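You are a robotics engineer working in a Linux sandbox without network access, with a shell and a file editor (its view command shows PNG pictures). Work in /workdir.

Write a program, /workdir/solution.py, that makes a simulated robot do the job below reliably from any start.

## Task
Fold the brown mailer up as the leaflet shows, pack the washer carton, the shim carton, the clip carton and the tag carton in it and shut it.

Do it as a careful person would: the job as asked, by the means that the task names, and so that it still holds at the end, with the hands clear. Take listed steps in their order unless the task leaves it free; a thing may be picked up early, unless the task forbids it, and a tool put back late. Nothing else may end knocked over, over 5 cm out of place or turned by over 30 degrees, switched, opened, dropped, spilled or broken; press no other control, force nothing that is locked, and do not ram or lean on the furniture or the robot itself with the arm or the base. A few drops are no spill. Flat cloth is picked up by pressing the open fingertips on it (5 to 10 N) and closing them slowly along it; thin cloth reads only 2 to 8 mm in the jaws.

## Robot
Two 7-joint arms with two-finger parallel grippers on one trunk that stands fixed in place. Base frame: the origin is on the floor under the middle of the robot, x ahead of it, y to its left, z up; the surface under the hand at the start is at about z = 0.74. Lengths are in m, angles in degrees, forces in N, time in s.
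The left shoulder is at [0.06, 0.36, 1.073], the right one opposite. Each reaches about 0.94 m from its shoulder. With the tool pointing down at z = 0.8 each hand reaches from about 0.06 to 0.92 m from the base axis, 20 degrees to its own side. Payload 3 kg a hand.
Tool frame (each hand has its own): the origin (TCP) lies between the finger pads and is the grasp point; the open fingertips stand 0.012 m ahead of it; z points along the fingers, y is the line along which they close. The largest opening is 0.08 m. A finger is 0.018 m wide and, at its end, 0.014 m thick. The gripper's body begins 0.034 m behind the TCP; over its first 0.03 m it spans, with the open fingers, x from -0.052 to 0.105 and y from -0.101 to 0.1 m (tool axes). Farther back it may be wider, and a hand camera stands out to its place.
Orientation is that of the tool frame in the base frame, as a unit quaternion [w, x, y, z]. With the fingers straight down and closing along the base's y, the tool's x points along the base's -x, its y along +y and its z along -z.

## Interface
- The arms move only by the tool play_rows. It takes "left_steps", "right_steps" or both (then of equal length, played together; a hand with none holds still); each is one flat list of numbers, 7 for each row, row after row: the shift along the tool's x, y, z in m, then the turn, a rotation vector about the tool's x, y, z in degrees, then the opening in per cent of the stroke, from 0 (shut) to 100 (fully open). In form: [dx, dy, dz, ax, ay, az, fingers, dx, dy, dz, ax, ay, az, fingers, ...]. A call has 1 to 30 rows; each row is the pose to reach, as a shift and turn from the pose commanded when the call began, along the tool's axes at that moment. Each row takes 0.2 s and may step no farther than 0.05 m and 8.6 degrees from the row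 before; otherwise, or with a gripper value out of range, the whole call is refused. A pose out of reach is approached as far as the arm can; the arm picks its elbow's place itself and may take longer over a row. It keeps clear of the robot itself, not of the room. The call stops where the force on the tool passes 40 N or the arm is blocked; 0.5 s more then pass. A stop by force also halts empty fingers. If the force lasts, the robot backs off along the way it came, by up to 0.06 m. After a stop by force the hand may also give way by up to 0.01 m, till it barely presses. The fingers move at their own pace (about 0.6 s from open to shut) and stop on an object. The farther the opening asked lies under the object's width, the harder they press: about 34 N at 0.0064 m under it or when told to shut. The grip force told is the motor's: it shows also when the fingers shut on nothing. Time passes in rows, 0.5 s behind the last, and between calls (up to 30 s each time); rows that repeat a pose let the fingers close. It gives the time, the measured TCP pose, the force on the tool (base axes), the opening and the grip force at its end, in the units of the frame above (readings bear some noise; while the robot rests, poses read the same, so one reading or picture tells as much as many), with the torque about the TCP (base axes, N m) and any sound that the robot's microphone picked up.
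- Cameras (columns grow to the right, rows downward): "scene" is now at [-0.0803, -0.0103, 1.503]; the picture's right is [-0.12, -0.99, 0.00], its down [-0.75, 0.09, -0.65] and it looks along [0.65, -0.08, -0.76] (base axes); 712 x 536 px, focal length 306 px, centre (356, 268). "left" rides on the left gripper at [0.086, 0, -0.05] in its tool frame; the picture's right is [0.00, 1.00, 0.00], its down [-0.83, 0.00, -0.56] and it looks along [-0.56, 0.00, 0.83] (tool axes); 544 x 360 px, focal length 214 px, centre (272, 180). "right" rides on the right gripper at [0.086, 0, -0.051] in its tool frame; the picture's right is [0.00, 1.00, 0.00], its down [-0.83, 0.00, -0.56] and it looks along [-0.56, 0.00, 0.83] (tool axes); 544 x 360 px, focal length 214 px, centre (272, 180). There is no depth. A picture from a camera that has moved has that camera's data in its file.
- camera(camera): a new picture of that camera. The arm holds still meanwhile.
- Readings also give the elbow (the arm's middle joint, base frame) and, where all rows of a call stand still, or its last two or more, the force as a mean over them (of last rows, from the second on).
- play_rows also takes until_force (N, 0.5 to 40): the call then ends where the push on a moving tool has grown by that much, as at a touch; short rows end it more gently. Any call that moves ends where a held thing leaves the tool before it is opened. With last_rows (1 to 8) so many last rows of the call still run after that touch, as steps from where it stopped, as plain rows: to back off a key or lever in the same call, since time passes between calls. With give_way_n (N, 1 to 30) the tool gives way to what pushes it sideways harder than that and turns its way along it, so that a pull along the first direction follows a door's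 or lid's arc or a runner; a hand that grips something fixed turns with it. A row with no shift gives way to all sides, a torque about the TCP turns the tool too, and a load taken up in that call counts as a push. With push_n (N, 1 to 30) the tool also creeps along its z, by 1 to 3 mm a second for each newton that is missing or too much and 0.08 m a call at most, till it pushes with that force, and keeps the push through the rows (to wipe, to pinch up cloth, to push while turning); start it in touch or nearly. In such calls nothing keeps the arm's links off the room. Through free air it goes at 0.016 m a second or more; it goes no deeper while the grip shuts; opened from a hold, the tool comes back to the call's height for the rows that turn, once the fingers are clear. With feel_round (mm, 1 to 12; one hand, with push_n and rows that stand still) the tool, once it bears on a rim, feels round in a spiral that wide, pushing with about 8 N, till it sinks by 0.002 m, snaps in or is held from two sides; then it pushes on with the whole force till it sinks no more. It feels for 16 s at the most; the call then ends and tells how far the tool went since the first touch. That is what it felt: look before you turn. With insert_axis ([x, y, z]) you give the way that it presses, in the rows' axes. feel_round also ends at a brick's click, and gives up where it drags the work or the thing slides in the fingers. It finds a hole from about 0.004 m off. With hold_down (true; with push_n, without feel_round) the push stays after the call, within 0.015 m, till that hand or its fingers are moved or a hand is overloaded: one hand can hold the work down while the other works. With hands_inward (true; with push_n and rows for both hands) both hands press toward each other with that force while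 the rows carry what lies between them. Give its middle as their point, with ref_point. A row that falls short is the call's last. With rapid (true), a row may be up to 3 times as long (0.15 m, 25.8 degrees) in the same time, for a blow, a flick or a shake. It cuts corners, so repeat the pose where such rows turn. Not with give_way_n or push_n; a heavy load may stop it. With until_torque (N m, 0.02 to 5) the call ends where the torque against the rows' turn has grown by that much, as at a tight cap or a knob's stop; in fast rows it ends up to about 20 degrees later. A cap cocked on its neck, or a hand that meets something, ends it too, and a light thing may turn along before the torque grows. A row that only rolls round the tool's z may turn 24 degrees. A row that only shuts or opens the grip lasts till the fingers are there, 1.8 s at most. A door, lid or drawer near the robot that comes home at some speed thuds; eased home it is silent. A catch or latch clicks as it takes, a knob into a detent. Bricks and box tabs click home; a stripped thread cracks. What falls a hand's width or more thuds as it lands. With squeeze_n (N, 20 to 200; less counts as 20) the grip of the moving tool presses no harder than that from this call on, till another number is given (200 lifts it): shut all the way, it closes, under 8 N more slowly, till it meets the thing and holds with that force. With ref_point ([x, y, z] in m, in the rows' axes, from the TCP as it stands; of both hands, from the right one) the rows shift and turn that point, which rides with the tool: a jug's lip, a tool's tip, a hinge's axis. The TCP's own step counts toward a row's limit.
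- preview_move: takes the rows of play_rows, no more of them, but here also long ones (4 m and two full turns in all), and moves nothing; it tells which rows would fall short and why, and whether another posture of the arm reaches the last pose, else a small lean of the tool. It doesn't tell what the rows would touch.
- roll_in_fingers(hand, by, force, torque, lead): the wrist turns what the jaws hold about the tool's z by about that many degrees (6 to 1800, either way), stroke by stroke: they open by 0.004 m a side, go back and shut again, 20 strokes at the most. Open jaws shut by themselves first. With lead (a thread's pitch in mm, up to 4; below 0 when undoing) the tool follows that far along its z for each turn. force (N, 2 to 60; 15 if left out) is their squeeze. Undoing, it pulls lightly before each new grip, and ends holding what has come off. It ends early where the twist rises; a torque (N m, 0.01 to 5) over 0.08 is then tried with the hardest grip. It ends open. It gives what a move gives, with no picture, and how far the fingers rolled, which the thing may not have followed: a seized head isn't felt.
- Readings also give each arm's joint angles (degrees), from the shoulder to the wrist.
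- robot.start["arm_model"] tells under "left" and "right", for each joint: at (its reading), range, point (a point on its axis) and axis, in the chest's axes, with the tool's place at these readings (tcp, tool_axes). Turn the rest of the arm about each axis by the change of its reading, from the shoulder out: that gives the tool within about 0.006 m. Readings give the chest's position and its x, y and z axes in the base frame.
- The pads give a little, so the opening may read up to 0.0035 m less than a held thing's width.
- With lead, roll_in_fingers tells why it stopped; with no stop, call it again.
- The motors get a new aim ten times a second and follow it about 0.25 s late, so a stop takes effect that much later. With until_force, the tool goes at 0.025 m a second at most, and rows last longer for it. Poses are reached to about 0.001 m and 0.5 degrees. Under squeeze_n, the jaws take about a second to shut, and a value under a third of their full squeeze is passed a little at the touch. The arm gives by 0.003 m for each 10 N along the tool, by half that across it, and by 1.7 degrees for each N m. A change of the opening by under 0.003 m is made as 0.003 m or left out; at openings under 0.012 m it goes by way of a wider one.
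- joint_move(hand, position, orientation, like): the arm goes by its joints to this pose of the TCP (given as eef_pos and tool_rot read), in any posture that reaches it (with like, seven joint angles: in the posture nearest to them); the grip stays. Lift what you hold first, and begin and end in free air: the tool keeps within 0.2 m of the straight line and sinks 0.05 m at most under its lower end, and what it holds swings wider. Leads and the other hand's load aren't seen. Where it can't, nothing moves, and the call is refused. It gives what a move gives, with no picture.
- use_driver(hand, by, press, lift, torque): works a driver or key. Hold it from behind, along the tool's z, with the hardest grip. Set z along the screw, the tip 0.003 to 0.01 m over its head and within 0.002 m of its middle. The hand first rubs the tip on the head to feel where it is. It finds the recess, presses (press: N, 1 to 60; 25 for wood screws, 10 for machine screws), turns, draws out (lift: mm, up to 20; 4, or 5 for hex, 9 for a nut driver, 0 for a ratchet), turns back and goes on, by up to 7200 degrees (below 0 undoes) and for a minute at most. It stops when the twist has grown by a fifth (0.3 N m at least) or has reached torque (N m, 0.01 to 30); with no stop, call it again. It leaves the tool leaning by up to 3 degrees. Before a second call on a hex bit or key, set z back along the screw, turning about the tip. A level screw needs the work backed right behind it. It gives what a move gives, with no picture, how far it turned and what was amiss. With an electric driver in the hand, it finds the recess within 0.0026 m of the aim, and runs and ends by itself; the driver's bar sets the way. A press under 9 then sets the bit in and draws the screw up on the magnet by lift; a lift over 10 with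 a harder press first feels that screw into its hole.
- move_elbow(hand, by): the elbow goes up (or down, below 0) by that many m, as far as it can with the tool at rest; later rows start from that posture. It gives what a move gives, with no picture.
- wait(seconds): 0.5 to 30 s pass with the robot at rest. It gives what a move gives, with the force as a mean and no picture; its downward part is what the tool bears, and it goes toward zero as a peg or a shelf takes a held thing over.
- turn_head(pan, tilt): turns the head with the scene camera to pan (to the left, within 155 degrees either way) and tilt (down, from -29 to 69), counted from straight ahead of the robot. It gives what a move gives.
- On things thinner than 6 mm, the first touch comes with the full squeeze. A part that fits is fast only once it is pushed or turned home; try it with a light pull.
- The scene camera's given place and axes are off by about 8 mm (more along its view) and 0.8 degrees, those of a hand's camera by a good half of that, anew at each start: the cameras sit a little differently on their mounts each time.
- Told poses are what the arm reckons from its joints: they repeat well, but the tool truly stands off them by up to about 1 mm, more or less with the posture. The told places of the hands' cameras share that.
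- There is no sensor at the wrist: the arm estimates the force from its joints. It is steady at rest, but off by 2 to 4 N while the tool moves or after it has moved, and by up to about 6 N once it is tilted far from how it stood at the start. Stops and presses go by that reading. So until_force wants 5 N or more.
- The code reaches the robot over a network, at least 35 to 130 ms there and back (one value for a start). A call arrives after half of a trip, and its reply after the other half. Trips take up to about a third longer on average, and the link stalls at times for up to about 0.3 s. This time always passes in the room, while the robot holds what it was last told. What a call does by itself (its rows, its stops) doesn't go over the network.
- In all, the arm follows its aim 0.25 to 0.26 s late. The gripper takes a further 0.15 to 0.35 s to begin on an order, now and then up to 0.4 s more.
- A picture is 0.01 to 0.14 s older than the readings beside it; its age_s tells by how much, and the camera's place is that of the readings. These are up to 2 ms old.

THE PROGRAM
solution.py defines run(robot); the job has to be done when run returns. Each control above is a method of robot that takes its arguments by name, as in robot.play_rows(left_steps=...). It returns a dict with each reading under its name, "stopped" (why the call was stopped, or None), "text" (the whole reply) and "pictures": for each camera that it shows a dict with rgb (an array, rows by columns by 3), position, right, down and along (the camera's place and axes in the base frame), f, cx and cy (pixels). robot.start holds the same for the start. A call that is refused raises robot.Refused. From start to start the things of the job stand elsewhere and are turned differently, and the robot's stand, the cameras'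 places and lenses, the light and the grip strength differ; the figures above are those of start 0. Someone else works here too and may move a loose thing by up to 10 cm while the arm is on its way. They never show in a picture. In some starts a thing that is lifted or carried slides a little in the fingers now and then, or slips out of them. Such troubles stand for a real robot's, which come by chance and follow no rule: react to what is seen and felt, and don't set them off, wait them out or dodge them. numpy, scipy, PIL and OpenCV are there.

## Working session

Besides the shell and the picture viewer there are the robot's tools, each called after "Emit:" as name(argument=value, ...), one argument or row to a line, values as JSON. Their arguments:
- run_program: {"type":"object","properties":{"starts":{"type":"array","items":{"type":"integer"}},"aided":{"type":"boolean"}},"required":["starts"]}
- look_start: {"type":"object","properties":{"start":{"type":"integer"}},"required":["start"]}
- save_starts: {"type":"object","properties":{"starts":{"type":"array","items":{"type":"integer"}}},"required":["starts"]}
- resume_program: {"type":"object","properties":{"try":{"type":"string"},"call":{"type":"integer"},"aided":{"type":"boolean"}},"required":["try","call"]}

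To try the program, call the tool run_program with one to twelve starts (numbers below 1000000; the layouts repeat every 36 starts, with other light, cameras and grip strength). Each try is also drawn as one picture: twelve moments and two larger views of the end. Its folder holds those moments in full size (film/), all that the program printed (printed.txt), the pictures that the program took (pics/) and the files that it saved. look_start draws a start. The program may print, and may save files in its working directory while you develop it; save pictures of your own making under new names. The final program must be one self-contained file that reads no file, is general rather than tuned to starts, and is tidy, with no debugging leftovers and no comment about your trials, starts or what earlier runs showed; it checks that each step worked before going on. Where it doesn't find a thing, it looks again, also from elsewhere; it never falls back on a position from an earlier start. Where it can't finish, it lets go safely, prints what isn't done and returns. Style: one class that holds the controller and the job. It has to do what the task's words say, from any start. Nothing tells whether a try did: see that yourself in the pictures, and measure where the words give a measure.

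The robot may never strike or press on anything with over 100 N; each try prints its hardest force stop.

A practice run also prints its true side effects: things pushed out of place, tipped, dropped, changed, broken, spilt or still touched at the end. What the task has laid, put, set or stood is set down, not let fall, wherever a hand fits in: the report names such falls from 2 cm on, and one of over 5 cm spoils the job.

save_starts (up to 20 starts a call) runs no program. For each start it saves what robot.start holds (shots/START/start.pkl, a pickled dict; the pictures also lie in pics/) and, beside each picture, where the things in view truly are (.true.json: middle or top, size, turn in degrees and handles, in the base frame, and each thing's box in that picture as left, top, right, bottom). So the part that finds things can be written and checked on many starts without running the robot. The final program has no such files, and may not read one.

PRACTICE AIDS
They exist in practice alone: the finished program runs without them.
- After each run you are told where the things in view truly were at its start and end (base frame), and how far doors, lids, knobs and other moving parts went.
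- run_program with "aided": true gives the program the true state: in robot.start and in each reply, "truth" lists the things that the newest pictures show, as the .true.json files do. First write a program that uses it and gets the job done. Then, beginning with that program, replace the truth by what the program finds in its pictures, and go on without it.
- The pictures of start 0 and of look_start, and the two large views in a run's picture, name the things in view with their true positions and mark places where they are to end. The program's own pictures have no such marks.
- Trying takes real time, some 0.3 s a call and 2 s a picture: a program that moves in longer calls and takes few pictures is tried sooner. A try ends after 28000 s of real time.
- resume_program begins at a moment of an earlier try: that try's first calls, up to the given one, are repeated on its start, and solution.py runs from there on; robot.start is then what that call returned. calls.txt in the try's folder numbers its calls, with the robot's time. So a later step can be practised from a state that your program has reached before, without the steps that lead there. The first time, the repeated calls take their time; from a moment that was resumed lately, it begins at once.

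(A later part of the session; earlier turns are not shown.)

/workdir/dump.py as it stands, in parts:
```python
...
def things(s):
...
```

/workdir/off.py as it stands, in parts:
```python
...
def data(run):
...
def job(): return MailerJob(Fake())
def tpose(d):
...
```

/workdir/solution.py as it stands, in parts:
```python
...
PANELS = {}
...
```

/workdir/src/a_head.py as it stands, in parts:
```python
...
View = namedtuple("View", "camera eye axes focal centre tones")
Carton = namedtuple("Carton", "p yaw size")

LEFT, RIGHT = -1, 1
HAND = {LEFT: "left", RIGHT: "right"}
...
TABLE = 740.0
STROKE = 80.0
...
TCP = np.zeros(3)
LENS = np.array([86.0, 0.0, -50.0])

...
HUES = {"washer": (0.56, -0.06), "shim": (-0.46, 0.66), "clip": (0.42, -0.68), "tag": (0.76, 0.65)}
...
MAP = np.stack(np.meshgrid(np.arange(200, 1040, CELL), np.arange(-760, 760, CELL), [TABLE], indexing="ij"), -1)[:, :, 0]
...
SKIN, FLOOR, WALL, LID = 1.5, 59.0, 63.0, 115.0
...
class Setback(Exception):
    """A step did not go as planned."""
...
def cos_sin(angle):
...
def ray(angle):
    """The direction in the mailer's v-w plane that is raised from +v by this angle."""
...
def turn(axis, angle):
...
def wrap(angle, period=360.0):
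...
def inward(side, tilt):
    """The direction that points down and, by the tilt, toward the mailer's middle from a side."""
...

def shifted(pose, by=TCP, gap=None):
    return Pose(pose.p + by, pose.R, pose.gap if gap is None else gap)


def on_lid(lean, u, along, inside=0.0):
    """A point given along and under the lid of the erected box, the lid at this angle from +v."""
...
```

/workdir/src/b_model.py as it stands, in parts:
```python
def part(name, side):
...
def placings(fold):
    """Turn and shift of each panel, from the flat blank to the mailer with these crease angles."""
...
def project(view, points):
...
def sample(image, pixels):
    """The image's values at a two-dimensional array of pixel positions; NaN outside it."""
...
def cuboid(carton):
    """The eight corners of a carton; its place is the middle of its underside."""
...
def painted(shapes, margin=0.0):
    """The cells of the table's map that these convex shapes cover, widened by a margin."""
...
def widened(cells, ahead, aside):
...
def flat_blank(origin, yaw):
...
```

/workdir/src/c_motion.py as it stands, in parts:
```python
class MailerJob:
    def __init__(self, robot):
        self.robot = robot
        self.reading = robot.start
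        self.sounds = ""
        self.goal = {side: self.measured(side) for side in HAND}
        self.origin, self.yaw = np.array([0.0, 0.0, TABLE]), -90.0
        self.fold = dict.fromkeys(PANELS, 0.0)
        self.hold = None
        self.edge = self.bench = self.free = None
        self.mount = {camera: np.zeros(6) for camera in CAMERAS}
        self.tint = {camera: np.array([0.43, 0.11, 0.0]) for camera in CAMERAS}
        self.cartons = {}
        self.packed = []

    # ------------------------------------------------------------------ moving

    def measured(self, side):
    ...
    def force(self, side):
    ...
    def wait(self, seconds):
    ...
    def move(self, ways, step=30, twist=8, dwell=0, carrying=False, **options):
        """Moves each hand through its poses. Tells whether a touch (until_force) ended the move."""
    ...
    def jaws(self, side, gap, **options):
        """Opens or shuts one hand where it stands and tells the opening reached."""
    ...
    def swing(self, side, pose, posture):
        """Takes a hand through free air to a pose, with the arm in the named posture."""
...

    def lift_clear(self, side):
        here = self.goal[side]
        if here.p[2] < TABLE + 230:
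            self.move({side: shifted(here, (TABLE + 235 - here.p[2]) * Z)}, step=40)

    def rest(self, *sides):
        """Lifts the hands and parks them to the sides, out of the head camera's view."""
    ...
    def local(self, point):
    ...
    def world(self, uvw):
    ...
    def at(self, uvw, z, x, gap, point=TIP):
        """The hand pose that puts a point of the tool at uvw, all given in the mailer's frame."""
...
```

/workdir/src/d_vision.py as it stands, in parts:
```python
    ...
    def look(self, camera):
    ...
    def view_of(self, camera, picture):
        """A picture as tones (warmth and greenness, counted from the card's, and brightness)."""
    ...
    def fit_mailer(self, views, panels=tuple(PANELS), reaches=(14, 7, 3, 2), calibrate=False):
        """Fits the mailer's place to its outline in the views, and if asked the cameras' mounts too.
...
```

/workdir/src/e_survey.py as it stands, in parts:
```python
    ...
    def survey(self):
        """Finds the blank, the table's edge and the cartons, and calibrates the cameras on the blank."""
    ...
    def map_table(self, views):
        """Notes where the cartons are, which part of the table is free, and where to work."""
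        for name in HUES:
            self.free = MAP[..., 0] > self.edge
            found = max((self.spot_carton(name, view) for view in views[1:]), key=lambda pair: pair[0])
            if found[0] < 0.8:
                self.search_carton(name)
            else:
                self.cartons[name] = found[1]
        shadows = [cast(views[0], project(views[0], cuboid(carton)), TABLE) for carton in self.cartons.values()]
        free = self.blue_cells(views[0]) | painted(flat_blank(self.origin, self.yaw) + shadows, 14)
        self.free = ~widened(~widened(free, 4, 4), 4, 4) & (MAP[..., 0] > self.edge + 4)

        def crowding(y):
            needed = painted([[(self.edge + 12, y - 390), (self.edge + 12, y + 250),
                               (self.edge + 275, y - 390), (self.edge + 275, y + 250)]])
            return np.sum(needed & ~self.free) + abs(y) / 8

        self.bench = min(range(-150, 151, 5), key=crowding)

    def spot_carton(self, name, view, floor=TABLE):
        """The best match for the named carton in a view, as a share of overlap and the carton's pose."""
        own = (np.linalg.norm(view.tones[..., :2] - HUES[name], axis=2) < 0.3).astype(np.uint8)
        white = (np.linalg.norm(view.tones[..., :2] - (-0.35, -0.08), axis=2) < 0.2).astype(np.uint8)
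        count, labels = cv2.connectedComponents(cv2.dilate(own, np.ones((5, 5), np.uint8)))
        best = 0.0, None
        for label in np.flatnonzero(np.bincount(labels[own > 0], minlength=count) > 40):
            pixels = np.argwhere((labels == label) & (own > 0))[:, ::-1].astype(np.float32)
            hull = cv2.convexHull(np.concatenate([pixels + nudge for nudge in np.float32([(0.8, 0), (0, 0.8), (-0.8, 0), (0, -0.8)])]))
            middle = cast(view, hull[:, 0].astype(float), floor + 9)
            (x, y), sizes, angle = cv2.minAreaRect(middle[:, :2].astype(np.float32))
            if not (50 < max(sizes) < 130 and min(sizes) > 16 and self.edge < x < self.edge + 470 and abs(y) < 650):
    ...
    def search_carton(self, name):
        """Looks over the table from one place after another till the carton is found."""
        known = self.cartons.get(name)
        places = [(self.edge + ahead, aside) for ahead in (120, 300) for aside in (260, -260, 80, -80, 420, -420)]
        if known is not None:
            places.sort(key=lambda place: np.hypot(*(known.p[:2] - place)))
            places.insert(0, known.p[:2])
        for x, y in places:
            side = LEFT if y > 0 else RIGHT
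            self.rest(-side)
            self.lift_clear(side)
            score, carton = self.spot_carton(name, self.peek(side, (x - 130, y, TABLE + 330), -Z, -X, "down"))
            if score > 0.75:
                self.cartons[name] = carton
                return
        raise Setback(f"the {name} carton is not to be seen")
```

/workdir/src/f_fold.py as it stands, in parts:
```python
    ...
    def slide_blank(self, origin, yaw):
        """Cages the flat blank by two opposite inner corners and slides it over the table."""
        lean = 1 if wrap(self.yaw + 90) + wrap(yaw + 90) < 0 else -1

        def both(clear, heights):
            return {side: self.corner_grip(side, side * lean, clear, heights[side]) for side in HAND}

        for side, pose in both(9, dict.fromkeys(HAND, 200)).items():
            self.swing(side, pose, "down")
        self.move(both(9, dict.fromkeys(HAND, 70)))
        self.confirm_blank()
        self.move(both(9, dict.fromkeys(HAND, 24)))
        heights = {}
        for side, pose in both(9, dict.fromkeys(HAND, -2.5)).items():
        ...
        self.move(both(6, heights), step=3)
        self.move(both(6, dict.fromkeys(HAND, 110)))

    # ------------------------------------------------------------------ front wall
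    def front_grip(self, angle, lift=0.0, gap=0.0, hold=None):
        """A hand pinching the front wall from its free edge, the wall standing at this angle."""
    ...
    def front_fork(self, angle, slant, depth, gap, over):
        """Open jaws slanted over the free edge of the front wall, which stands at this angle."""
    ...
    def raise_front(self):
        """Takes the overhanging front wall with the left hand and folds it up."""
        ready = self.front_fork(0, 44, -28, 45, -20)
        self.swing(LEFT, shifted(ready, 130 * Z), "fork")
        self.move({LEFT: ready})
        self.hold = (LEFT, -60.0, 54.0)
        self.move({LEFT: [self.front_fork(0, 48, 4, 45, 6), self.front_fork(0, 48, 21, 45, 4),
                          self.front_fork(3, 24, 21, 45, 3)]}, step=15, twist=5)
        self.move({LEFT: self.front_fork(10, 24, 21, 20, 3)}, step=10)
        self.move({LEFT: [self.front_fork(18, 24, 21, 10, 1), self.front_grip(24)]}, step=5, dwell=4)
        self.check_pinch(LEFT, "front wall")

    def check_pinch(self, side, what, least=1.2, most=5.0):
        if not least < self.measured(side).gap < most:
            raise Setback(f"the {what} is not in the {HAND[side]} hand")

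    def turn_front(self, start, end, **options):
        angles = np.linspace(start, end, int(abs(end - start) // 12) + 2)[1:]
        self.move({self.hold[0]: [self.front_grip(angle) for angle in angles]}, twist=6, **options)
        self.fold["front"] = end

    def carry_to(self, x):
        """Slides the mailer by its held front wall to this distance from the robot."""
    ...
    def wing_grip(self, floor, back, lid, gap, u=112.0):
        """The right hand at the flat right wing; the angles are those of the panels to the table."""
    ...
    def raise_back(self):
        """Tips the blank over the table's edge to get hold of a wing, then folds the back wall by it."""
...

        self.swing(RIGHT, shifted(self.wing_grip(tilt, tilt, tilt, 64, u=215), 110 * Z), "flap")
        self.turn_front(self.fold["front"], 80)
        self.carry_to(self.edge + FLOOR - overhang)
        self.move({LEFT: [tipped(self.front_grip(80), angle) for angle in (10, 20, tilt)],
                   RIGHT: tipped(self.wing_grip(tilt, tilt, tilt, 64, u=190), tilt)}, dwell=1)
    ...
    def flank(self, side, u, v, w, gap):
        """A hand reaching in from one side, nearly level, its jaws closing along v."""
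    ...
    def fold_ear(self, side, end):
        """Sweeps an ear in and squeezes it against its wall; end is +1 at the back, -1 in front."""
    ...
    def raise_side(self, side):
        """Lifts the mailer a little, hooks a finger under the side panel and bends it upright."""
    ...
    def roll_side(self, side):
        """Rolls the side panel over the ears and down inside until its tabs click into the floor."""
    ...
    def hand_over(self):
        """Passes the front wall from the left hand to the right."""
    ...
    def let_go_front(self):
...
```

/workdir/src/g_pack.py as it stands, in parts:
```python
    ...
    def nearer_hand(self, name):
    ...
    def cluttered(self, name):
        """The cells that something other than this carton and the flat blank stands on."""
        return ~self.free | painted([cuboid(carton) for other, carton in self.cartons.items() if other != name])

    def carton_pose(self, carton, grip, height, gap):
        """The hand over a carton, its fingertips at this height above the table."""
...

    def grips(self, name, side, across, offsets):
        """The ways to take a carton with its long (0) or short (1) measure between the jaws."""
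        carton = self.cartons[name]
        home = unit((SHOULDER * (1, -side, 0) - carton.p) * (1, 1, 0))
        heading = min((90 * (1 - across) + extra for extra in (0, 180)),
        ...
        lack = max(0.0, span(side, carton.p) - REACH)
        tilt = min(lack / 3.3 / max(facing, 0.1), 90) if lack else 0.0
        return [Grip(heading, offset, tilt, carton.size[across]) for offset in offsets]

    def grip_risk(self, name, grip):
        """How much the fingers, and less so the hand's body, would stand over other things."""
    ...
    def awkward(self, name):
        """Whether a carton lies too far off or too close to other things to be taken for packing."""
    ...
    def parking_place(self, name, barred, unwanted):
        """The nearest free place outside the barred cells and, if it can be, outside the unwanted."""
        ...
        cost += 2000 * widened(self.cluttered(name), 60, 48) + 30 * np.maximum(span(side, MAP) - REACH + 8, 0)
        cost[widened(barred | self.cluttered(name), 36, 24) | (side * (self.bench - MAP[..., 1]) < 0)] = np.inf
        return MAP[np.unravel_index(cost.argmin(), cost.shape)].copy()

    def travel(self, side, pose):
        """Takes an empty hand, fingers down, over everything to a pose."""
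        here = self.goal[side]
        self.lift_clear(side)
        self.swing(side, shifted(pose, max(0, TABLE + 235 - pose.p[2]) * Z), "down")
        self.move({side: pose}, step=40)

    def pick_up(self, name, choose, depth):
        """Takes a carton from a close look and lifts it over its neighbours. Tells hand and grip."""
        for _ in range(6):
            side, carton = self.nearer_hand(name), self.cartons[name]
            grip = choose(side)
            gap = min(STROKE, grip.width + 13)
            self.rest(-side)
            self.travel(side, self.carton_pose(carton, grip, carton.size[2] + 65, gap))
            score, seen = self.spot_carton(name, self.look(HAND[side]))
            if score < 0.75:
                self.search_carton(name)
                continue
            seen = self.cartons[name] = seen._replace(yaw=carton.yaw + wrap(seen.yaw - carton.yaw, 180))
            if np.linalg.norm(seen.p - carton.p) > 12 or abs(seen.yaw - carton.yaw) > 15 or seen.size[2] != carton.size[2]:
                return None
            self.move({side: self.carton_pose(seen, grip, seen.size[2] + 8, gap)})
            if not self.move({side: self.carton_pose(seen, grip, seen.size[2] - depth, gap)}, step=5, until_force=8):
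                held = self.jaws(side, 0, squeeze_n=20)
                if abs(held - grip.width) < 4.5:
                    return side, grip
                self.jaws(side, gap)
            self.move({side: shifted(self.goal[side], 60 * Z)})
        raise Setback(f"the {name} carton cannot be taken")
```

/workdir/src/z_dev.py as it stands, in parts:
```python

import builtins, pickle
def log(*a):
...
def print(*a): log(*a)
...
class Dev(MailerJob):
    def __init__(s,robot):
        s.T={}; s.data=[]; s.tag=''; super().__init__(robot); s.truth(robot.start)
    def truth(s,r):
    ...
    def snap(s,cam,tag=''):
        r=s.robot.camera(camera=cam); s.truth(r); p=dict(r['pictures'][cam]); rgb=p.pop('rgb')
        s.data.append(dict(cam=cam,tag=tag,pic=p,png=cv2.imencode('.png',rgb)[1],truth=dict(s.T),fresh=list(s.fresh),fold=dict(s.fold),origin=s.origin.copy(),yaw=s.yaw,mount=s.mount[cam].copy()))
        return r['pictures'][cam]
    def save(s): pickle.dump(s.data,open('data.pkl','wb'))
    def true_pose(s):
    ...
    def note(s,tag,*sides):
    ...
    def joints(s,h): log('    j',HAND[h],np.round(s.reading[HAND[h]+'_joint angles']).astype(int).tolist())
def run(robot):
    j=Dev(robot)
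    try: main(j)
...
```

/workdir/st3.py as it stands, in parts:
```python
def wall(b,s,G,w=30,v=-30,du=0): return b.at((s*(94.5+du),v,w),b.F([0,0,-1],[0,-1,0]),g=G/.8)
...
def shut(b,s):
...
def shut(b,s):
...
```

```bash
cd /workdir && python3 - <<'E'
p='/workdir/src/g_pack.py'; s=open(p).read()
s=s[:s.index("    def travel(")]
s=s.replace('''    def grips(self, name, side, across, offsets):
        """The ways to take a carton with its long (0) or short (1) measure between the jaws."""
        carton = self.cartons[name]
''','''    def carton_grip(self, name, across, offset):
        """A grip with the carton's long (0) or short (1) measure between the jaws, leaning if it is far."""
        carton, side = self.cartons[name], self.nearer_hand(name)
''').replace('''        tilt = min(lack / 3.3 / max(facing, 0.1), 90) if lack else 0.0
        return [Grip(heading, offset, tilt, carton.size[across]) for offset in offsets]
''','''        return Grip(side, heading, offset, min(lack / 3.3 / max(facing, 0.1), 90), carton.size[across])
''')
s+='''    def travel(self, side, pose):
        """Takes an empty hand, fingers down, over everything to a pose."""
        self.lift_clear(side)
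        self.swing(side, shifted(pose, max(0, TABLE + 235 - pose.p[2]) * Z), "down")
        self.move({side: pose}, step=40)

    def pick_up(self, name, grip, depth):
        """Grips a carton after a close look. Fails if it no longer lies as it was last seen."""
        side, carton, gap = grip.side, self.cartons[name], min(STROKE, grip.width + 13)
        self.rest(-side)
        self.travel(side, self.carton_pose(carton, grip, carton.size[2] + 65, gap))
        score, seen = self.spot_carton(name, self.look(HAND[side]))
        if score < 0.8:
            self.search_carton(name)
            return False
        seen = self.cartons[name] = seen._replace(yaw=carton.yaw + wrap(seen.yaw - carton.yaw, 180))
        if np.linalg.norm(seen.p - carton.p) > 14 or abs(seen.yaw - carton.yaw) > 15 or any(seen.size != carton.size):
            return False
        self.move({side: self.carton_pose(seen, grip, seen.size[2] + 8, gap)})
        if not self.move({side: self.carton_pose(seen, grip, seen.size[2] - depth, gap)}, step=5, until_force=9):
            if abs(self.jaws(side, 0, squeeze_n=20) - grip.width) < 4.5:
                return True
        self.release(grip, 13)
        return False

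    def release(self, grip, play):
        self.jaws(grip.side, min(STROKE, grip.width + play), squeeze_n=200)
        self.move({grip.side: shifted(self.goal[grip.side], 75 * Z)})

    def carry(self, name, grip, poses, landing):
        """Carries the held carton through the poses and lowers it. Fails if it slips out on the way."""
        side = grip.side
        try:
            self.move({side: poses}, step=22, twist=7, carrying=True)
            self.move({side: landing}, step=5, carrying=True, until_force=9)
            held = abs(self.measured(side).gap - grip.width) < 6
        except Setback:
            held = False
        self.cartons[name] = self.cartons[name]._replace(p=self.goal[side].p * (1, 1, 0) + TABLE * Z)
        self.release(grip, 8)
        return held

    def park(self, name, barred, unwanted):
        """Sets a carton down, square to the table, at a place where it is out of the way."""
        grip = min((self.carton_grip(name, *way) for way in ((1, 0), (1, 15), (1, -15), (0, 0))),
                   key=lambda option: self.grip_risk(name, option))
        place = self.parking_place(name, barred, unwanted)
        if not self.pick_up(name, grip, 12.5):
            return
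        carton = self.cartons[name]
        low = carton.size[2] - 12.5
        square = wrap(carton.yaw + grip.heading - 180)
        parked = carton._replace(p=place, yaw=carton.yaw - (square if grip.heading % 180 == 0 else square - 90 * np.sign(square)))
        way = [self.carton_pose(carton, grip, low + 24, 0), self.carton_pose(parked, grip, low + 24, 0),
               self.carton_pose(parked, grip, low + 6, 0)]
        if self.carry(name, grip, way, self.carton_pose(parked, grip, low + 0.5, 0)):
            self.cartons[name] = parked
        else:
            self.search_carton(name)

    def clear_away(self, barred, unwanted):
        """Parks the cartons that lie on the barred cells, the farthest first."""
        for _ in range(14):
            astray = [name for name, carton in self.cartons.items() if np.any(painted([cuboid(carton)]) & barred)]
            if not astray:
                return
            self.park(max(astray, key=lambda name: self.cartons[name].p[0]), barred, unwanted)
        raise Setback("the cartons cannot be cleared out of the way")

    def stow(self, name, u, v, across):
        """Takes a carton round the open lid and lays it in the box. Tells whether it lies there."""
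        grip = self.carton_grip(name, across, 12 * across)
        if not self.pick_up(name, grip, 9.5):
            return False
        carton, side = self.cartons[name], grip.side
        low = carton.size[2] - 9.5
        start = self.local(carton.p)

        def over(u, v, w):
            return self.at((u, v - grip.offset, w), -Z, -Y, 0)

        wide = side * max(265, abs(start[0])) if start[1] > 30 else start[0]
        way = [self.carton_pose(carton, grip, low + 24, 0), over(wide, start[1], low + 24),
               over(wide, min(start[1], 10), low + 24), over(side * 205, 5, low + 28), over(side * 160, 5, low + 76),
               over(u, min(v, 10), low + 76), over(u, v, low + 50), over(u, v, max(22.5, low + 3.5) + 8)]
        if self.carry(name, grip, way, over(u, v, max(22.5, low + 3.5))) and self.lies_inside(name, side):
            return True
        if self.lies_inside(name, side):
            return True
        self.search_carton(name)
        return False

    def pack_cartons(self):
        """Lays three cartons side by side at the back of the box and the fourth across in front."""
        box = painted([self.world([(u, v, 0) for u in (-200, 200) for v in (-110, 170)])])
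        order = sorted(self.cartons, key=lambda name: -self.cartons[name].p[1])
        for index, slot in ((0, (-40, 21, 1)), (1, (0, 21, 1)), (3, (40, 21, 1)), (2, (0, -30, 0))):
            name = order[index]
            for _ in range(8):
                if self.awkward(name):
                    self.park(name, box, box)
                elif self.stow(name, *slot):
                    break
            else:
                raise Setback(f"the {name} carton cannot be packed")
            self.packed.append(name)
            del self.cartons[name]

'''
s=s.replace('''        if self.carry(name, grip, way, over(u, v, max(22.5, low + 3.5))) and self.lies_inside(name, side):
            return True
        if self.lies''','''        self.carry(name, grip, way, over(u, v, max(22.5, low + 3.5)))
        if self.lies''')
open(p,'w').write(s)
p='/workdir/src/a_head.py'; s=open(p).read()
s=s.replace('Carton = namedtuple("Carton", "p yaw size")\n','Carton = namedtuple("Carton", "p yaw size")\nGrip = namedtuple("Grip", "side heading offset tilt width")\n')
s=s.replace("LENS = np","SHOULDER = np.array([60.0, 360.0, 1073.0])\nREACH = 765.0\nLENS = np")
s=s.replace('''def shifted(''','''def span(side, points):
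    """The level distance of points from an arm's shoulder."""
    return np.linalg.norm((points - SHOULDER * (1, -side, 1))[..., :2], axis=-1)


def shifted(''')
open(p,'w').write(s)
p='/workdir/src/e_survey.py'; s=open(p).read()
s=s.replace("if found[0] < 0.8:","if found[0] < 0.75:").replace("if score > 0.75:","if score > 0.7:")
s=s.replace('''        for name in HUES:
            self.free = MAP[..., 0] > self.edge
''','''        for name in HUES:
''')
open(p,'w').write(s)
E
cat > src/h_shut.py <<'E'
    # ------------------------------------------------------------------ flaps and lid

    @property
    def lean(self):
        """The lid's angle from +v: 90 upright, 180 shut."""
        return 90 + self.fold["lid"]

    def wall_grip(self, side, gap, w=30.0, out=0.0):
        return self.at((side * (94.5 + out), -30, w), -Z, -Y, gap)

    def hold_wall(self, side):
        """Steadies the box by one of its double side walls."""
        self.lift_clear(side)
        self.swing(side, self.wall_grip(side, 34, 230, 90), "down")
        self.move({side: [self.wall_grip(side, 34, 110), self.wall_grip(side, 34)]}, step=20)
        self.jaws(side, 0)
        self.check_pinch(side, "side wall", 7, 13)

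    def leave_wall(self, side):
        self.jaws(side, 30)
        self.move({side: [self.wall_grip(side, 30, 100), self.wall_grip(side, 30, 140, 160)]}, step=25)

    def fold_tuck(self, side):
        """Pinches the tuck flap from the side and bends it so far that it stays springy."""
        c, s = cos_sin(25)

        def pose(angle, gap, out=0.0):
            along = ray(self.lean + angle)
            z = -side * c * X - s * along
            return self.at(on_lid(self.lean, side * 64, LID) + 36 * along - out * z, z, along, gap, TCP)

        now = self.fold["tuck"]
        self.lift_clear(side)
        self.swing(side, pose(now, 60, 90), "flap")
        self.move({side: [pose(now, 60, 60), pose(now, 60)]}, step=20)
        self.jaws(side, 0)
        self.check_pinch(side, "tuck flap")
        self.move({side: [pose(angle, 0) for angle in np.linspace(now, 115, 9)[1:]]}, twist=5, dwell=20)
        self.move({side: [pose(angle, 0) for angle in (100, 85, 70)]})
        self.jaws(side, 30)
        self.move({side: [pose(70, 30, 90), shifted(pose(70, 30, 90), self.axes @ (side * 70 * X))]}, step=25)
        self.fold["tuck"] = 65.0

    def fold_wing(self, side):
        """Sweeps a wing of the lid in and squeezes it against the lid, so that it springs back to square."""
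        c, s = cos_sin(10)
        along = ray(self.lean)

        def pose(u, front, gap):
            return self.at(on_lid(self.lean, side * u, 62, front - gap / 2), -side * c * X - s * along, along, gap)

        self.swing(side, pose(220, -30, 40), "flap")
        self.move({side: [pose(170, -40, 40), pose(122, -40, 40)]}, step=20)
        self.move({side: [pose(87 + 40 * c + SKIN * s + 2 * (s > 0), 40 * s + 6.5 * c - 14, 40)
                          for c, s in map(cos_sin, (0, 25, 45, 60, 75, 90))]}, step=8)
        self.move({side: pose(58, 24, 32)}, step=6, dwell=1)
        self.move({side: pose(58, 7.5, 9)}, step=3, dwell=3)
        self.wait(6)
        self.move({side: [pose(58, 24, 30), pose(125, 24, 30), pose(215, 24, 30)]}, step=12)
        self.fold[part("wing", side)] = 98.0

    def clamp(self, side):
        """Holds the box down by two fingertips on the outer edge of a side wall."""
        def pose(u, w):
            return self.at((side * u, 10, w), inward(side, 40), side * X, 60)

        self.lift_clear(side)
        self.swing(side, pose(180, 170), "clamp")
        self.move({side: [pose(150, 130), pose(100, 80), pose(100, 74)]}, step=20, dwell=2)
        unloaded = self.force(side)[2]
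        for w in (66, 63, 61, 59, 57, 55):
            self.move({side: pose(100, w)}, step=4, dwell=2)
            if self.force(side)[2] - unloaded > 13:
                return
        raise Setback("the side wall was not felt under the clamping hand")

    def stand_lid(self, side):
        """Pushes the lid past upright from behind, so that it then stands about upright."""
        def pose(lean, back=0.0, up=0.0):
            return self.at(on_lid(lean, side * 20, 104, -SKIN) + (0, 9 + back, up), -Z, -Y, 0)

        self.lift_clear(side)
        self.swing(side, pose(self.lean, 30, 110), "down")
        self.move({side: pose(self.lean, 30)}, step=25)
        self.move({side: [pose(lean) for lean in np.linspace(self.lean, 116, 6)]}, step=10, dwell=18)
        self.move({side: [pose(100), pose(85, 10), pose(85, 20, 100)]}, step=15)
        self.fold["lid"] = 5.0

    def shut_lid(self, side):
        """Takes lid and tuck flap in the fork of the open jaws, steers the flap in and presses the lid home."""
        gap = 40.0

        def pose(lean, slant, along, out=0.0, back=0.0):
            tip = on_lid(lean, -side * 20, along, -SKIN - back) + gap / 2 * ray(slant + 90) + out * ray(slant)
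            return self.at(tip, -ray(slant), side * X, gap)

        def fork(lean, slant, tuck, **clearance):
            (c, s), (c_tuck, s_tuck) = cos_sin(lean - slant), cos_sin(tuck)
            return pose(lean, slant, LID - gap * s + (SKIN + (gap * c - SKIN) * c_tuck) / s_tuck, **clearance)

        start = self.lean
        self.swing(side, fork(start, start - 18, 90, out=110), "across")
        self.move({side: [fork(start, start - 18, 90, out=50, back=4), fork(start, start - 18, 90, out=10, back=4),
                          fork(start, start - 18, 95, back=1)]}, step=10)
        self.move({side: [fork(*stage) for stage in ((105, 82, 92), (120, 94, 92), (135, 104, 96))
                          if stage[0] > start + 3]}, step=10)
        self.move({side: [fork(*stage) for stage in ((141, 108, 106), (146, 110, 114), (151, 110, 114),
                                                     (156, 110, 113), (161, 110, 108))]}, step=4)
        self.note("fork", side)
        self.move({side: [pose(*stage) for stage in ((165, 100, 76), (170, 90, 76), (175, 90, 74))]}, step=5)
        for lean, along in ((178, 72), (180, 70), (182, 70), (184, 70)):
            self.move({side: pose(lean, 90, along)}, step=4, dwell=2)
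            self.note(f"press {lean}", side)
            if self.force(side)[2] > 22:
                break
        self.wait(6)
        self.move({side: pose(184, 90, 70, out=100)}, step=12)
        self.fold.update({"lid": 90.0, "tuck": 90.0})

E
cat > src/i_job.py <<'E'
    # ------------------------------------------------------------------ the job

    def bring_blank(self):
        """Clears the way and slides the blank to where its front wall hangs over the table's edge."""
        target = np.array([self.edge + 90, self.bench, TABLE])
        room = painted([[target + (v, u, 0) for u in (-335, 335) for v in (-150, 180)], *flat_blank(target, -90)], 6)
        swept = []
        for share in np.linspace(0, 1, 16):
            origin, yaw = self.origin + share * (target - self.origin), self.yaw + share * wrap(-90 - self.yaw)
            swept += flat_blank(origin, yaw)
            swept.append(origin + np.array([(u, v, 0) for u in (-195, 195) for v in (-90, 90)]) @ turn(Z, yaw).T)
        self.clear_away(painted(swept, 8), room)
        self.rest()
        self.slide_blank(target, -90.0)
        self.clear_away(room, room)

E
python3 - <<'E'
from dump import *
from off import *
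import time
def rect(t): 
    return Carton(np.array([t['centre'][0]*1000,t['centre'][1]*1000,740]),t['yaw'],np.array(t['size'])*1000)
ims=[]
EN={2:(450,-465),3:(350,-465),7:(350,-415),10:(450,-415),14:(400,-465),17:(400,-415),18:(350,-415),24:(400,-365),27:(350,-415),30:(400,-365),31:(400,-415)}
for s in range(36):
    d=things(s); m=d['brown mailer']; j=job(); j.origin=np.array([m['centre'][0]*1000,m['centre'][1]*1000,740.]); j.yaw=m['yaw']
    n=d.get('knurled nut'); e,ny=(round(n['centre'][0]*1000-138),round(n['centre'][1]*1000)) if n else EN[s]
    j.edge=e; j.bench=max(0,ny+412); j.cartons={k:rect(d[k+' carton']) for k in HUES}
    j.free=(MAP[...,0]>e+4)&(MAP[...,1]<ny+780)&(MAP[...,1]>ny+22)&((MAP[...,0]<e+450)|(np.abs(MAP[...,1]-j.origin[1]-30)>220)); j.free|=painted([cuboid(c) for c in j.cartons.values()],10)
    im=np.dstack([j.free*90]*3).astype(np.uint8); im[painted(flat_blank(j.origin,j.yaw))]=(60,120,170); moves=[]
    for c in j.cartons.values(): im[painted([cuboid(c)])]=(0,0,255)
    def park(name,barred,unwanted):
        grip = min((j.carton_grip(name, *way) for way in ((1, 0), (1, 15), (1, -15), (0, 0))), key=lambda option: j.grip_risk(name, option))
        p=j.parking_place(name,barred,unwanted); r=j.grip_risk(name,grip); j.cartons[name]=j.cartons[name]._replace(p=p,yaw=0); im[painted([cuboid(j.cartons[name])])]=(0,255,0) if 'S' not in moves else (255,255,0)
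        moves.append(name[0]+(f'(risk{r:.0f} w{grip.width:.0f} t{grip.tilt:.0f})' if r>5 else ''))
    j.park=park; j.rest=lambda:None
    def slide(o,y): j.origin,j.yaw=o,y; moves.append('S')
    j.slide_blank=slide; t=time.time(); j.bring_blank(); print(s,e,j.bench,' '.join(moves),[k for k in HUES if j.awkward(k)] or '',end=' | ')
    ims.append(im[30:190,50:330][::-1,::-1])
cv2.imwrite('m1.png',np.vstack([np.hstack(ims[i:i+6]) for i in range(0,36,6)]))
E
```

```text
0 350 0 w S ['clip'] | 1 350 0 t S w c  | 2 450 0 s w(risk188 w36 t0) S t ['washer'] | 3 350 0 w S ['clip'] | 4 400 97 S w t c ['shim'] | 5 350 0 S t s c w(risk13 w62 t0)  | 6 400 97 S t s c(risk7 w36 t0) w  | 7 350 0 w S s(risk9 w62 t0) c(risk10 w62 t0)  | 8 400 97 c S w t s  | 9 450 0 S c s(risk5 w36 t0) t w(risk5 w36 t0)  | 10 450 0 S c w t s(risk10 w62 t0)  | 11 350 0 S c s w t(risk8 w62 t0)  | 12 400 97 w S t(risk6 w62 t0) s(risk9 w62 t0)  | 13 350 0 c S t w  | 14 400 0 S s c w(risk22 w36 t0) t  | 15 350 0 S s w c t(risk11 w36 t0)  | 16 450 0 s S c ['washer', 'tag'] | 17 400 0 S t s c(risk15 w36 t0)  | 18 350 0 S t w(risk6 w36 t0)  | 19 350 47 w(risk9 w62 t0) S c s(risk5 w36 t0) ['tag'] | 20 400 97 w S c ['shim'] | 21 400 0 w(risk8 w36 t0) s(risk10 w62 t0) S c(risk100 w62 t0)  | 22 350 0 S s c  | 23 450 97 c S t w(risk6 w36 t0)  | 24 400 47 c(risk6 w36 t0) S s  | 25 450 0 S w c s(risk11 w62 t0) ['tag'] | 26 350 47 s S w t  | 27 350 0 w S s t c  | 28 400 0 S t s c  | 29 350 0 s(risk10 w36 t0) w(risk8 w36 t0) S c  | 30 400 47 S c w(risk8 w62 t0)  | 31 400 0 c S s(risk10 w36 t0) t w  | 32 400 0 S s w c ['tag'] | 33 400 0 w S c ['shim'] | 34 450 0 w t(risk16 w36 t0) S ['washer', 'clip'] | 35 350 0 S s(risk6 w62 t0) w(risk12 w62 t0) c(risk12 w36 t0) ['tag'] | 
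```

View /workdir/m1.png

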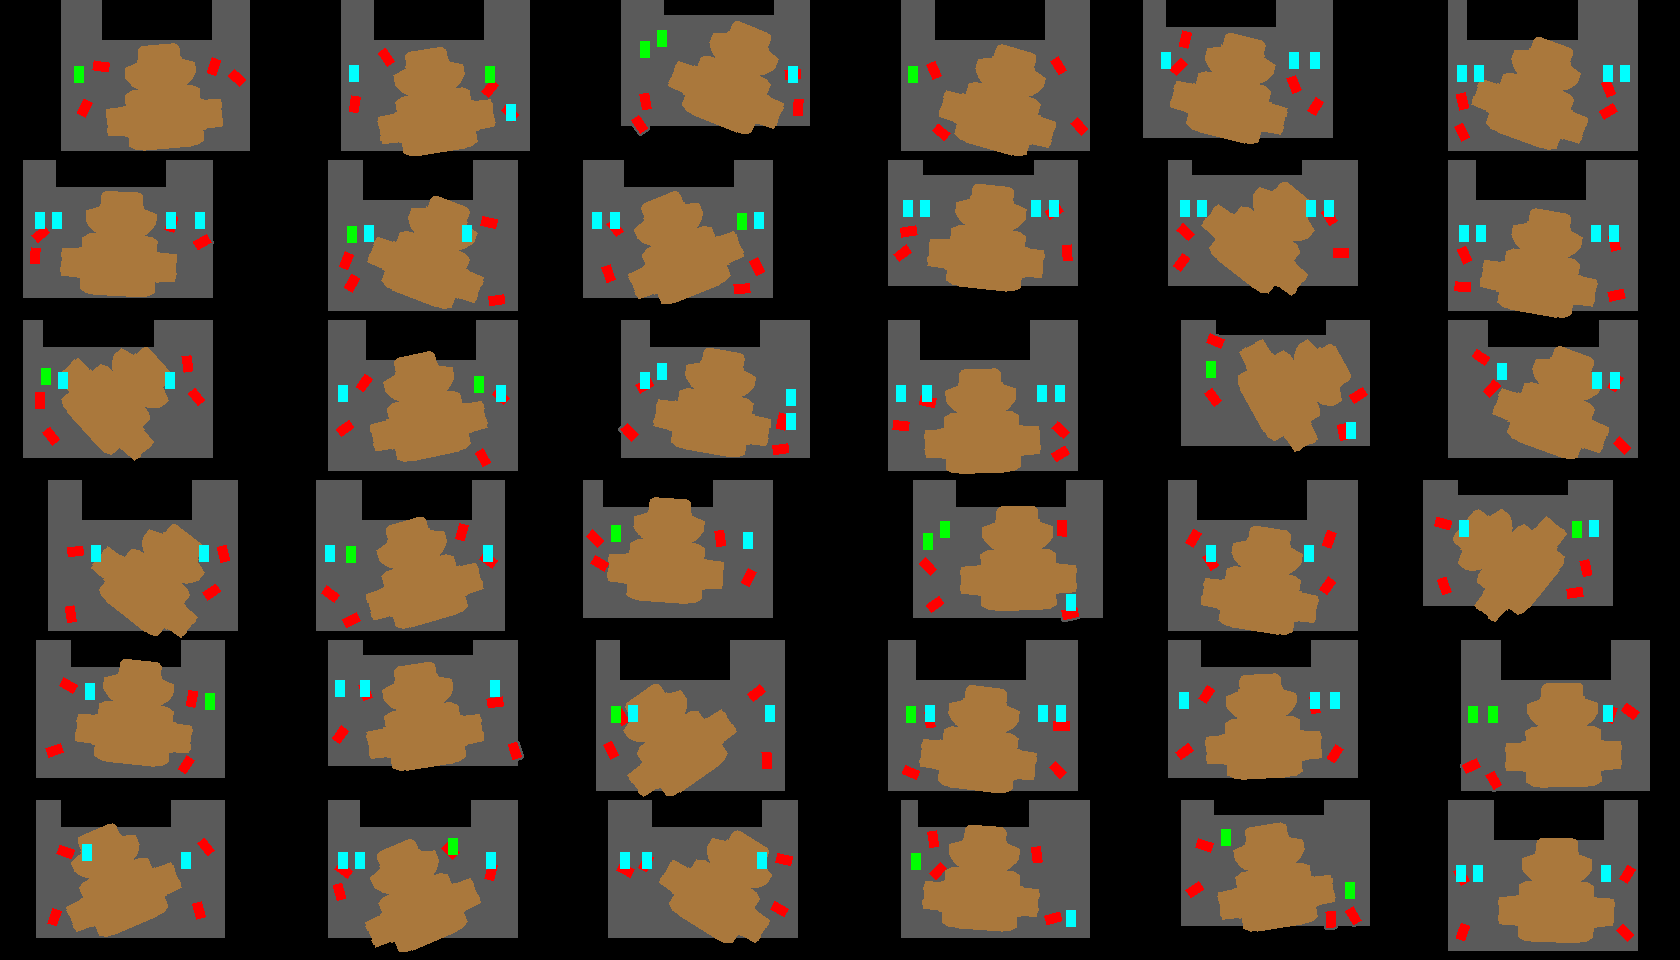

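```bash
cd /workdir && python3 - <<'E'
from off import *
D=data('050_start1'); j=job(); o,y=tpose(D[0]); j.origin,j.yaw=o,y
j.fit_mailer([j.view_of(d['cam'],d['pic']) for d in D[:7]],calibrate=True)
# wooden table's top edge: y of the lit top's border for assumed heights, from views at different y
for d in D[:11]:
    v=j.view_of(d['cam'],d['pic']); ys=np.arange(280,400,.5); xs=np.arange(400,700,10.)
    t=np.nanmedian(sample(v.tones,project(v,np.stack(np.meshgrid(xs,ys,[740.],indexing='ij'),-1)[:,:,0])),0)
    if not np.isfinite(t).all(): continue
    a=np.diff(t[:,0]); b=np.diff(t[:,2]); i=np.convolve(a,np.ones(4),'same').argmax(); k=np.convolve(b,np.ones(4),'same').argmax()
    print(d['cam'],d['tag'],np.round(v.eye),'blue ends',ys[i],'top begins',ys[k])
E
```

```text
scene survey [ -62.   -2. 1471.] blue ends 318.0 top begins 342.5
left A [ 343.  -13. 1030.] blue ends 317.5 top begins 344.0
right A [ 343.  -95. 1036.] blue ends 317.5 top begins 341.5
right B [ 526. -275. 1036.] blue ends 316.0 top begins 336.0
left cage [434. 101. 871.] blue ends 315.5 top begins 340.5
left slid [427. 171. 911.] blue ends 318.0 top begins 321.5<stdin>:7: RuntimeWarning: All-NaN slice encountered
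```

```bash
cd /workdir && python3 - <<'E'
from dump import *
print(sorted({k for s in range(36) for k in things(s)}))
p='/workdir/src/g_pack.py'; s=open(p).read()
s=s.replace('''        return ~self.free | painted([cuboid(carton) for other, carton in self.cartons.items() if other != name])''',
'''        others = painted([cuboid(carton) for other, carton in self.cartons.items() if other != name])
        return others | (~self.free & (MAP[..., 0] > self.edge + 8))''')
s=s.replace("cost[widened(barred | self.cluttered(name), 36, 24) |","cost[widened(barred | self.cluttered(name) | ~self.free, 36, 24) |")
s=s.replace('''    def pack_cartons(self):''','''    def lies_inside(self, name, side):
        """Whether the hand's camera, raised over the box, sees the carton's colour on the floor."""
        self.move({side: self.at((side * 20, 10, 150), -Z, -Y, 60)})
        view = self.look(HAND[side])
        spots = self.world([[(u, v, 21) for u in np.arange(-80, 80, 1.0)] for v in np.arange(-56, 56, 1.0)])
        tones = sample(view.tones, project(view, spots))
        own = (np.linalg.norm(tones[..., :2] - HUES[name], axis=2) < 0.25).astype(np.uint8)
        white = (np.linalg.norm(tones[..., :2] - WHITE, axis=2) < 0.2).astype(np.uint8)
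        return np.sum(own & cv2.dilate(white, np.ones((9, 9), np.uint8))) > 120

    def pack_cartons(self):''')
open(p,'w').write(s)
p='/workdir/src/e_survey.py'; s=open(p).read()
s=s.replace("(-0.35, -0.08)","WHITE"); open(p,'w').write(s)
p='/workdir/src/a_head.py'; s=open(p).read()
s=s.replace("HUES =","WHITE = (-0.35, -0.08)\nHUES ="); open(p,'w').write(s)
p='/workdir/src/f_fold.py'; s=open(p).read()
s=s.replace('''        self.confirm_blank()
''','''        expected = self.origin, self.yaw
        if self.locate([self.look(hand) for hand in HAND.values()]) > 5:
            raise Setback("the flat mailer has been moved")
        self.origin, self.yaw = expected
''')
s=s.replace('''        self.move(both(6, dict.fromkeys(HAND, 110)))
''','''        self.move(both(6, dict.fromkeys(HAND, 150)))
        if self.locate([self.look(hand) for hand in HAND.values()]) > 8:
            raise Setback("the flat mailer did not follow the fingers")
''')
s=s.replace('''        ready = self.front_fork(0, 44, -28, 45, -20)
''','''        self.rest(LEFT)
        self.locate([self.inspect(RIGHT)])
        ready = self.front_fork(0, 44, -28, 45, -20)
''')
s=s.replace('''        self.hold = (LEFT, -60.0, 54.0)
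''','''        self.hold = (LEFT, -60.0, 49.0)
''').replace("self.front_fork(0, 48, 21, 45, 4)","self.front_fork(0, 48, 22, 45, 4)").replace("self.front_fork(3, 24, 21, 45, 3)","self.front_fork(3, 24, 23, 45, 3)").replace("self.front_fork(10, 24, 21, 20, 3)","self.front_fork(10, 24, 24, 20, 3)").replace("self.front_fork(18, 24, 21, 10, 1)","self.front_fork(18, 24, 25, 10, 1)")
s=s.replace('''        self.check_pinch(LEFT, "front wall")

''','''        self.check_pinch(LEFT, "front wall")
        self.fold["front"] = 24.0
        self.locate([self.look("right")])
        self.turn_front(126)
        self.wait(8)

''')
s=s.replace('''    def turn_front(self, start, end, **options):
        angles = np.linspace(start, end, int(abs(end - start) // 12) + 2)[1:]
        self.move({self.hold[0]: [self.front_grip(angle) for angle in angles]}, twist=6, **options)
''','''    def turn_front(self, end):
        angles = np.linspace(self.fold["front"], end, int(abs(end - self.fold["front"]) // 12) + 2)[1:]
        self.move({self.hold[0]: [self.front_grip(angle) for angle in angles]}, twist=6)
''').replace('self.turn_front(self.fold["front"], 80)','self.turn_front(80)')
s=s.replace('''        self.swing(RIGHT, shifted(self.wing_grip(tilt, tilt, tilt, 64, u=215), 110 * Z), "flap")
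        self.turn_front(80)
        self.carry_to(self.edge + FLOOR - overhang)
''','''        self.turn_front(80)
        self.carry_to(self.edge + FLOOR - overhang)
        self.locate([self.look("right")])
        self.swing(RIGHT, shifted(self.wing_grip(tilt, tilt, tilt, 64, u=215), 110 * Z), "flap")
''')
open(p,'w').write(s)
E
cat >> src/d_vision.py <<'E'
    def inspect(self, side):
        """Looks down at the mailer from one side."""
        self.lift_clear(side, 130)
        self.swing(side, self.flank(side, 225, 30, 170, self.goal[side].gap), "flank")
        return self.look(HAND[side])

    def locate(self, views):
        """Measures the mailer's place by the panels whose angles are sure. Tells how far it was off."""
        origin, yaw = self.origin, self.yaw
        flat = [name for name, (R, _) in placings(self.fold).items() if R[2, 2] > 0.9999]
        if sum(self.fit_mailer(views, set(flat + self.locked), reaches=(10, 5, 3, 2))) < 35:
            self.origin, self.yaw = origin, yaw
            raise Setback("the mailer is not where it should be")
        if self.hold:
            u, v, w = self.local(self.measured(self.hold[0]).p)
            self.hold = (self.hold[0], u, np.hypot(v + FLOOR, w - SKIN) - 0.3)
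        return np.linalg.norm(self.origin - origin) + 2 * abs(wrap(self.yaw - yaw))

E
python3 - <<'E'
p='/workdir/src/c_motion.py'; s=open(p).read()
s=s.replace('''    def lift_clear(self, side):
        here = self.goal[side]
        if here.p[2] < TABLE + 230:
            self.move({side: shifted(here, (TABLE + 235 - here.p[2]) * Z)}, step=40)''','''    def lift_clear(self, side, height=235.0):
        here = self.goal[side]
        if here.p[2] < TABLE + height - 5:
            self.move({side: shifted(here, (TABLE + height - here.p[2]) * Z)}, step=40)''').replace("        self.packed = []\n","        self.packed = []\n        self.locked = []\n")
open(p,'w').write(s)
p='/workdir/src/i_job.py'; s=open(p).read()
s=s.replace("*flat_blank(target, -90)], 6)","[target + (v, u, 0) for u in (-160, 160) for v in (0, 245)], *flat_blank(target, -90)], 6)")
s+='''    def build_side(self, side):
        """Folds in both ears of one side and rolls the side panel over them."""
        self.turn_front(90)
        self.locate([view := self.inspect(side)])
        self.check_folds([view], "back", "lid", part("back ear", side), part("front ear", side))
        for end in (1, -1):
            self.fold_ear(side, end)
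        self.locate([view := self.inspect(side)])
        self.check_folds([view], "back", part("back ear", side), part("front ear", side))
        self.raise_side(side)
        self.roll_side(side)
        if "click" not in self.sounds:
            raise Setback(f"the {HAND[side]} side did not lock")
        self.fold["back"] = 90.0
        self.locked += ["front", "back", part("side", side), part("rim", side)]

    def size_up(self, *names):
        """Measures the free-standing box from both sides."""
        views = [self.inspect(side) for side in HAND] + [self.look("scene")]
        self.locate(views)
        self.check_folds(views, *names)

    def work(self):
        self.survey()
        self.bring_blank()
        self.raise_front()
        self.raise_back()
        self.carry_to(self.edge + 90)
        self.build_side(RIGHT)
        self.hand_over()
        self.build_side(LEFT)
        self.let_go_front()
        self.finish()

    def finish(self):
        self.size_up("lid", "tuck")
        self.rest()
        self.pack_cartons()
        self.flaps()

    def flaps(self):
        self.rest()
        self.size_up("lid", "tuck")
        self.hold_wall(LEFT)
        self.fold_tuck(RIGHT)
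        self.check_folds([self.inspect(RIGHT)], "lid", "tuck")
        self.fold_wing(RIGHT)
        self.leave_wall(LEFT)
        self.size_up("lid", "tuck", "wing+")
        self.hold_wall(RIGHT)
        self.fold_wing(LEFT)
        self.leave_wall(RIGHT)
        self.closing()

    def closing(self):
        self.size_up("lid", "tuck", "wing+", "wing-")
        self.clamp(LEFT)
        self.stand_lid(RIGHT)
        self.check_folds([self.inspect(RIGHT)], "lid", "tuck")
        self.shut_lid(RIGHT)
        self.move({LEFT: shifted(self.goal[LEFT], self.axes @ (-40, 0, 60))})
        self.size_up("lid")
        self.rest()

'''
open(p,'w').write(s)
p='/workdir/src/z_dev.py'; s=open(p).read()
s=s.replace("def run(robot):",'''    def look(s,cam):
        return s.view_of(cam,s.snap(cam,sys._getframe(1).f_code.co_name+'<'+sys._getframe(2).f_code.co_name))
    def tfold(s):
        o={}
        for k in PANELS:
            n=k.rstrip('+-'); n={'front':'front wall','back':'back wall','tuck':'tuck flap','wing':'lid wing','side':'outer wall','rim':'wall top','lining':'inner wall'}.get(n,n)
            n={'+':'right ','-':'left '}.get(k[-1],'')+n
            if n in s.T: o[k]=s.T[n]['now']
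        return o
    def check_folds(s,views,*names):
        t=s.tfold(); s.note('folds '+' '.join(f"{n}={t.get(n)}" for n in names))
        for n in names:
            if n in t: s.fold[n]=t[n]
    def err(s):
        if 'brown mailer' not in s.T: return ''
        o,y=s.true_pose(); return f"err{np.round((s.origin-o)@s.axes,1)[:2].tolist()} {wrap(s.yaw-y):.1f}"
    def fit_mailer(s,*a,**k):
        n=super().fit_mailer(*a,**k); log(f"   fit {n} {s.err()}"); return n
    def spot_carton(s,name,view,*a):
        r=super().spot_carton(name,view,*a); t=s.T.get(name+' carton')
        if sys._getframe(1).f_code.co_name in('pick_up','search_carton'):
            log(f"   spot {name} {r[0]:.2f}",*([np.round(r[1].p[:2]-np.array(t['centre'][:2])*1000,1),round(wrap(r[1].yaw-t['yaw'],180))] if r[1] and t else []))
        return r
def traced(name):
    f=getattr(Dev,name)
    def g(s,*a,**k):
        s.calls0=s.ncalls(); r=f(s,*a,**k); arg=[x for x in a if isinstance(x,(str,int))]
        t=s.T.get(str(arg[0])+' carton') if arg else None
        s.note(f"#{s.ncalls()} {name}{arg}->{r}"+(f" c{np.round(s.local(np.array(t['centre'])*1000)).astype(int).tolist()} {wrap(t['yaw']-s.yaw,180):.0f} t{t['tilt']}" if t else '')+(f" hold{np.round(s.hold,1).tolist()}" if s.hold else '')); s.state(name); return r
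    setattr(Dev,name,g)
Dev.ncalls=lambda s:s.robot.n
def state(s,name):
    s.states[s.robot.n]={k:copy.deepcopy(getattr(s,k)) for k in 'origin yaw fold hold edge bench free mount tint cartons packed locked goal T'.split()}
Dev.state=state
class Counted:
    def __init__(s,r): s.r=r; s.n=0; s.start=r.start; s.Refused=r.Refused
    def __getattr__(s,k):
        def f(**a): s.n+=1; return getattr(s.r,k)(**a)
        return f
for n in 'survey slide_blank park raise_front raise_back fold_ear raise_side roll_side hand_over let_go_front stow hold_wall leave_wall fold_tuck fold_wing clamp stand_lid shut_lid size_up'.split(): traced(n)
def run(robot):''').replace("import builtins, pickle","import builtins, pickle, sys, copy").replace("j=Dev(robot)","j=Dev(Counted(robot))").replace("s.T={}; s.data=[];","s.T={}; s.data=[]; s.states={};")
s=s.replace("def save(s): pickle.dump(s.data,open('data.pkl','wb'))","def save(s): pickle.dump(s.data,open('data.pkl','wb')); open('states.txt','w').write(repr({n:{k:v for k,v in st.items() if k!='free'} for n,st in s.states.items()}))")
s=s.replace("truth=dict(s.T),","truth=dict(s.T),tfold=s.tfold(),tint=s.tint[cam].copy(),locked=list(s.locked),n=s.robot.n,")
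open(p,'w').write(s)
E
echo 'def main(j): j.work()' > src/x2.py; sh mk.sh x2; python3 -m pyflakes solution.py 2>&1 | head
```

```text
['brown mailer', 'brown mailer back wall', 'brown mailer front wall', 'brown mailer inside', 'brown mailer left back ear', 'brown mailer left front ear', 'brown mailer left inner wall', 'brown mailer left lid wing', 'brown mailer left outer wall', 'brown mailer left wall top', 'brown mailer lid', 'brown mailer right back ear', 'brown mailer right front ear', 'brown mailer right inner wall', 'brown mailer right lid wing', 'brown mailer right outer wall', 'brown mailer right wall top', 'brown mailer tuck flap', 'clamp strap', 'clip carton', 'heel block', 'knurled nut', 'shim carton', 'tag carton', 'tee bolt', 'thick washer', 'washer carton']
python3.13: No module named pyflakes
```

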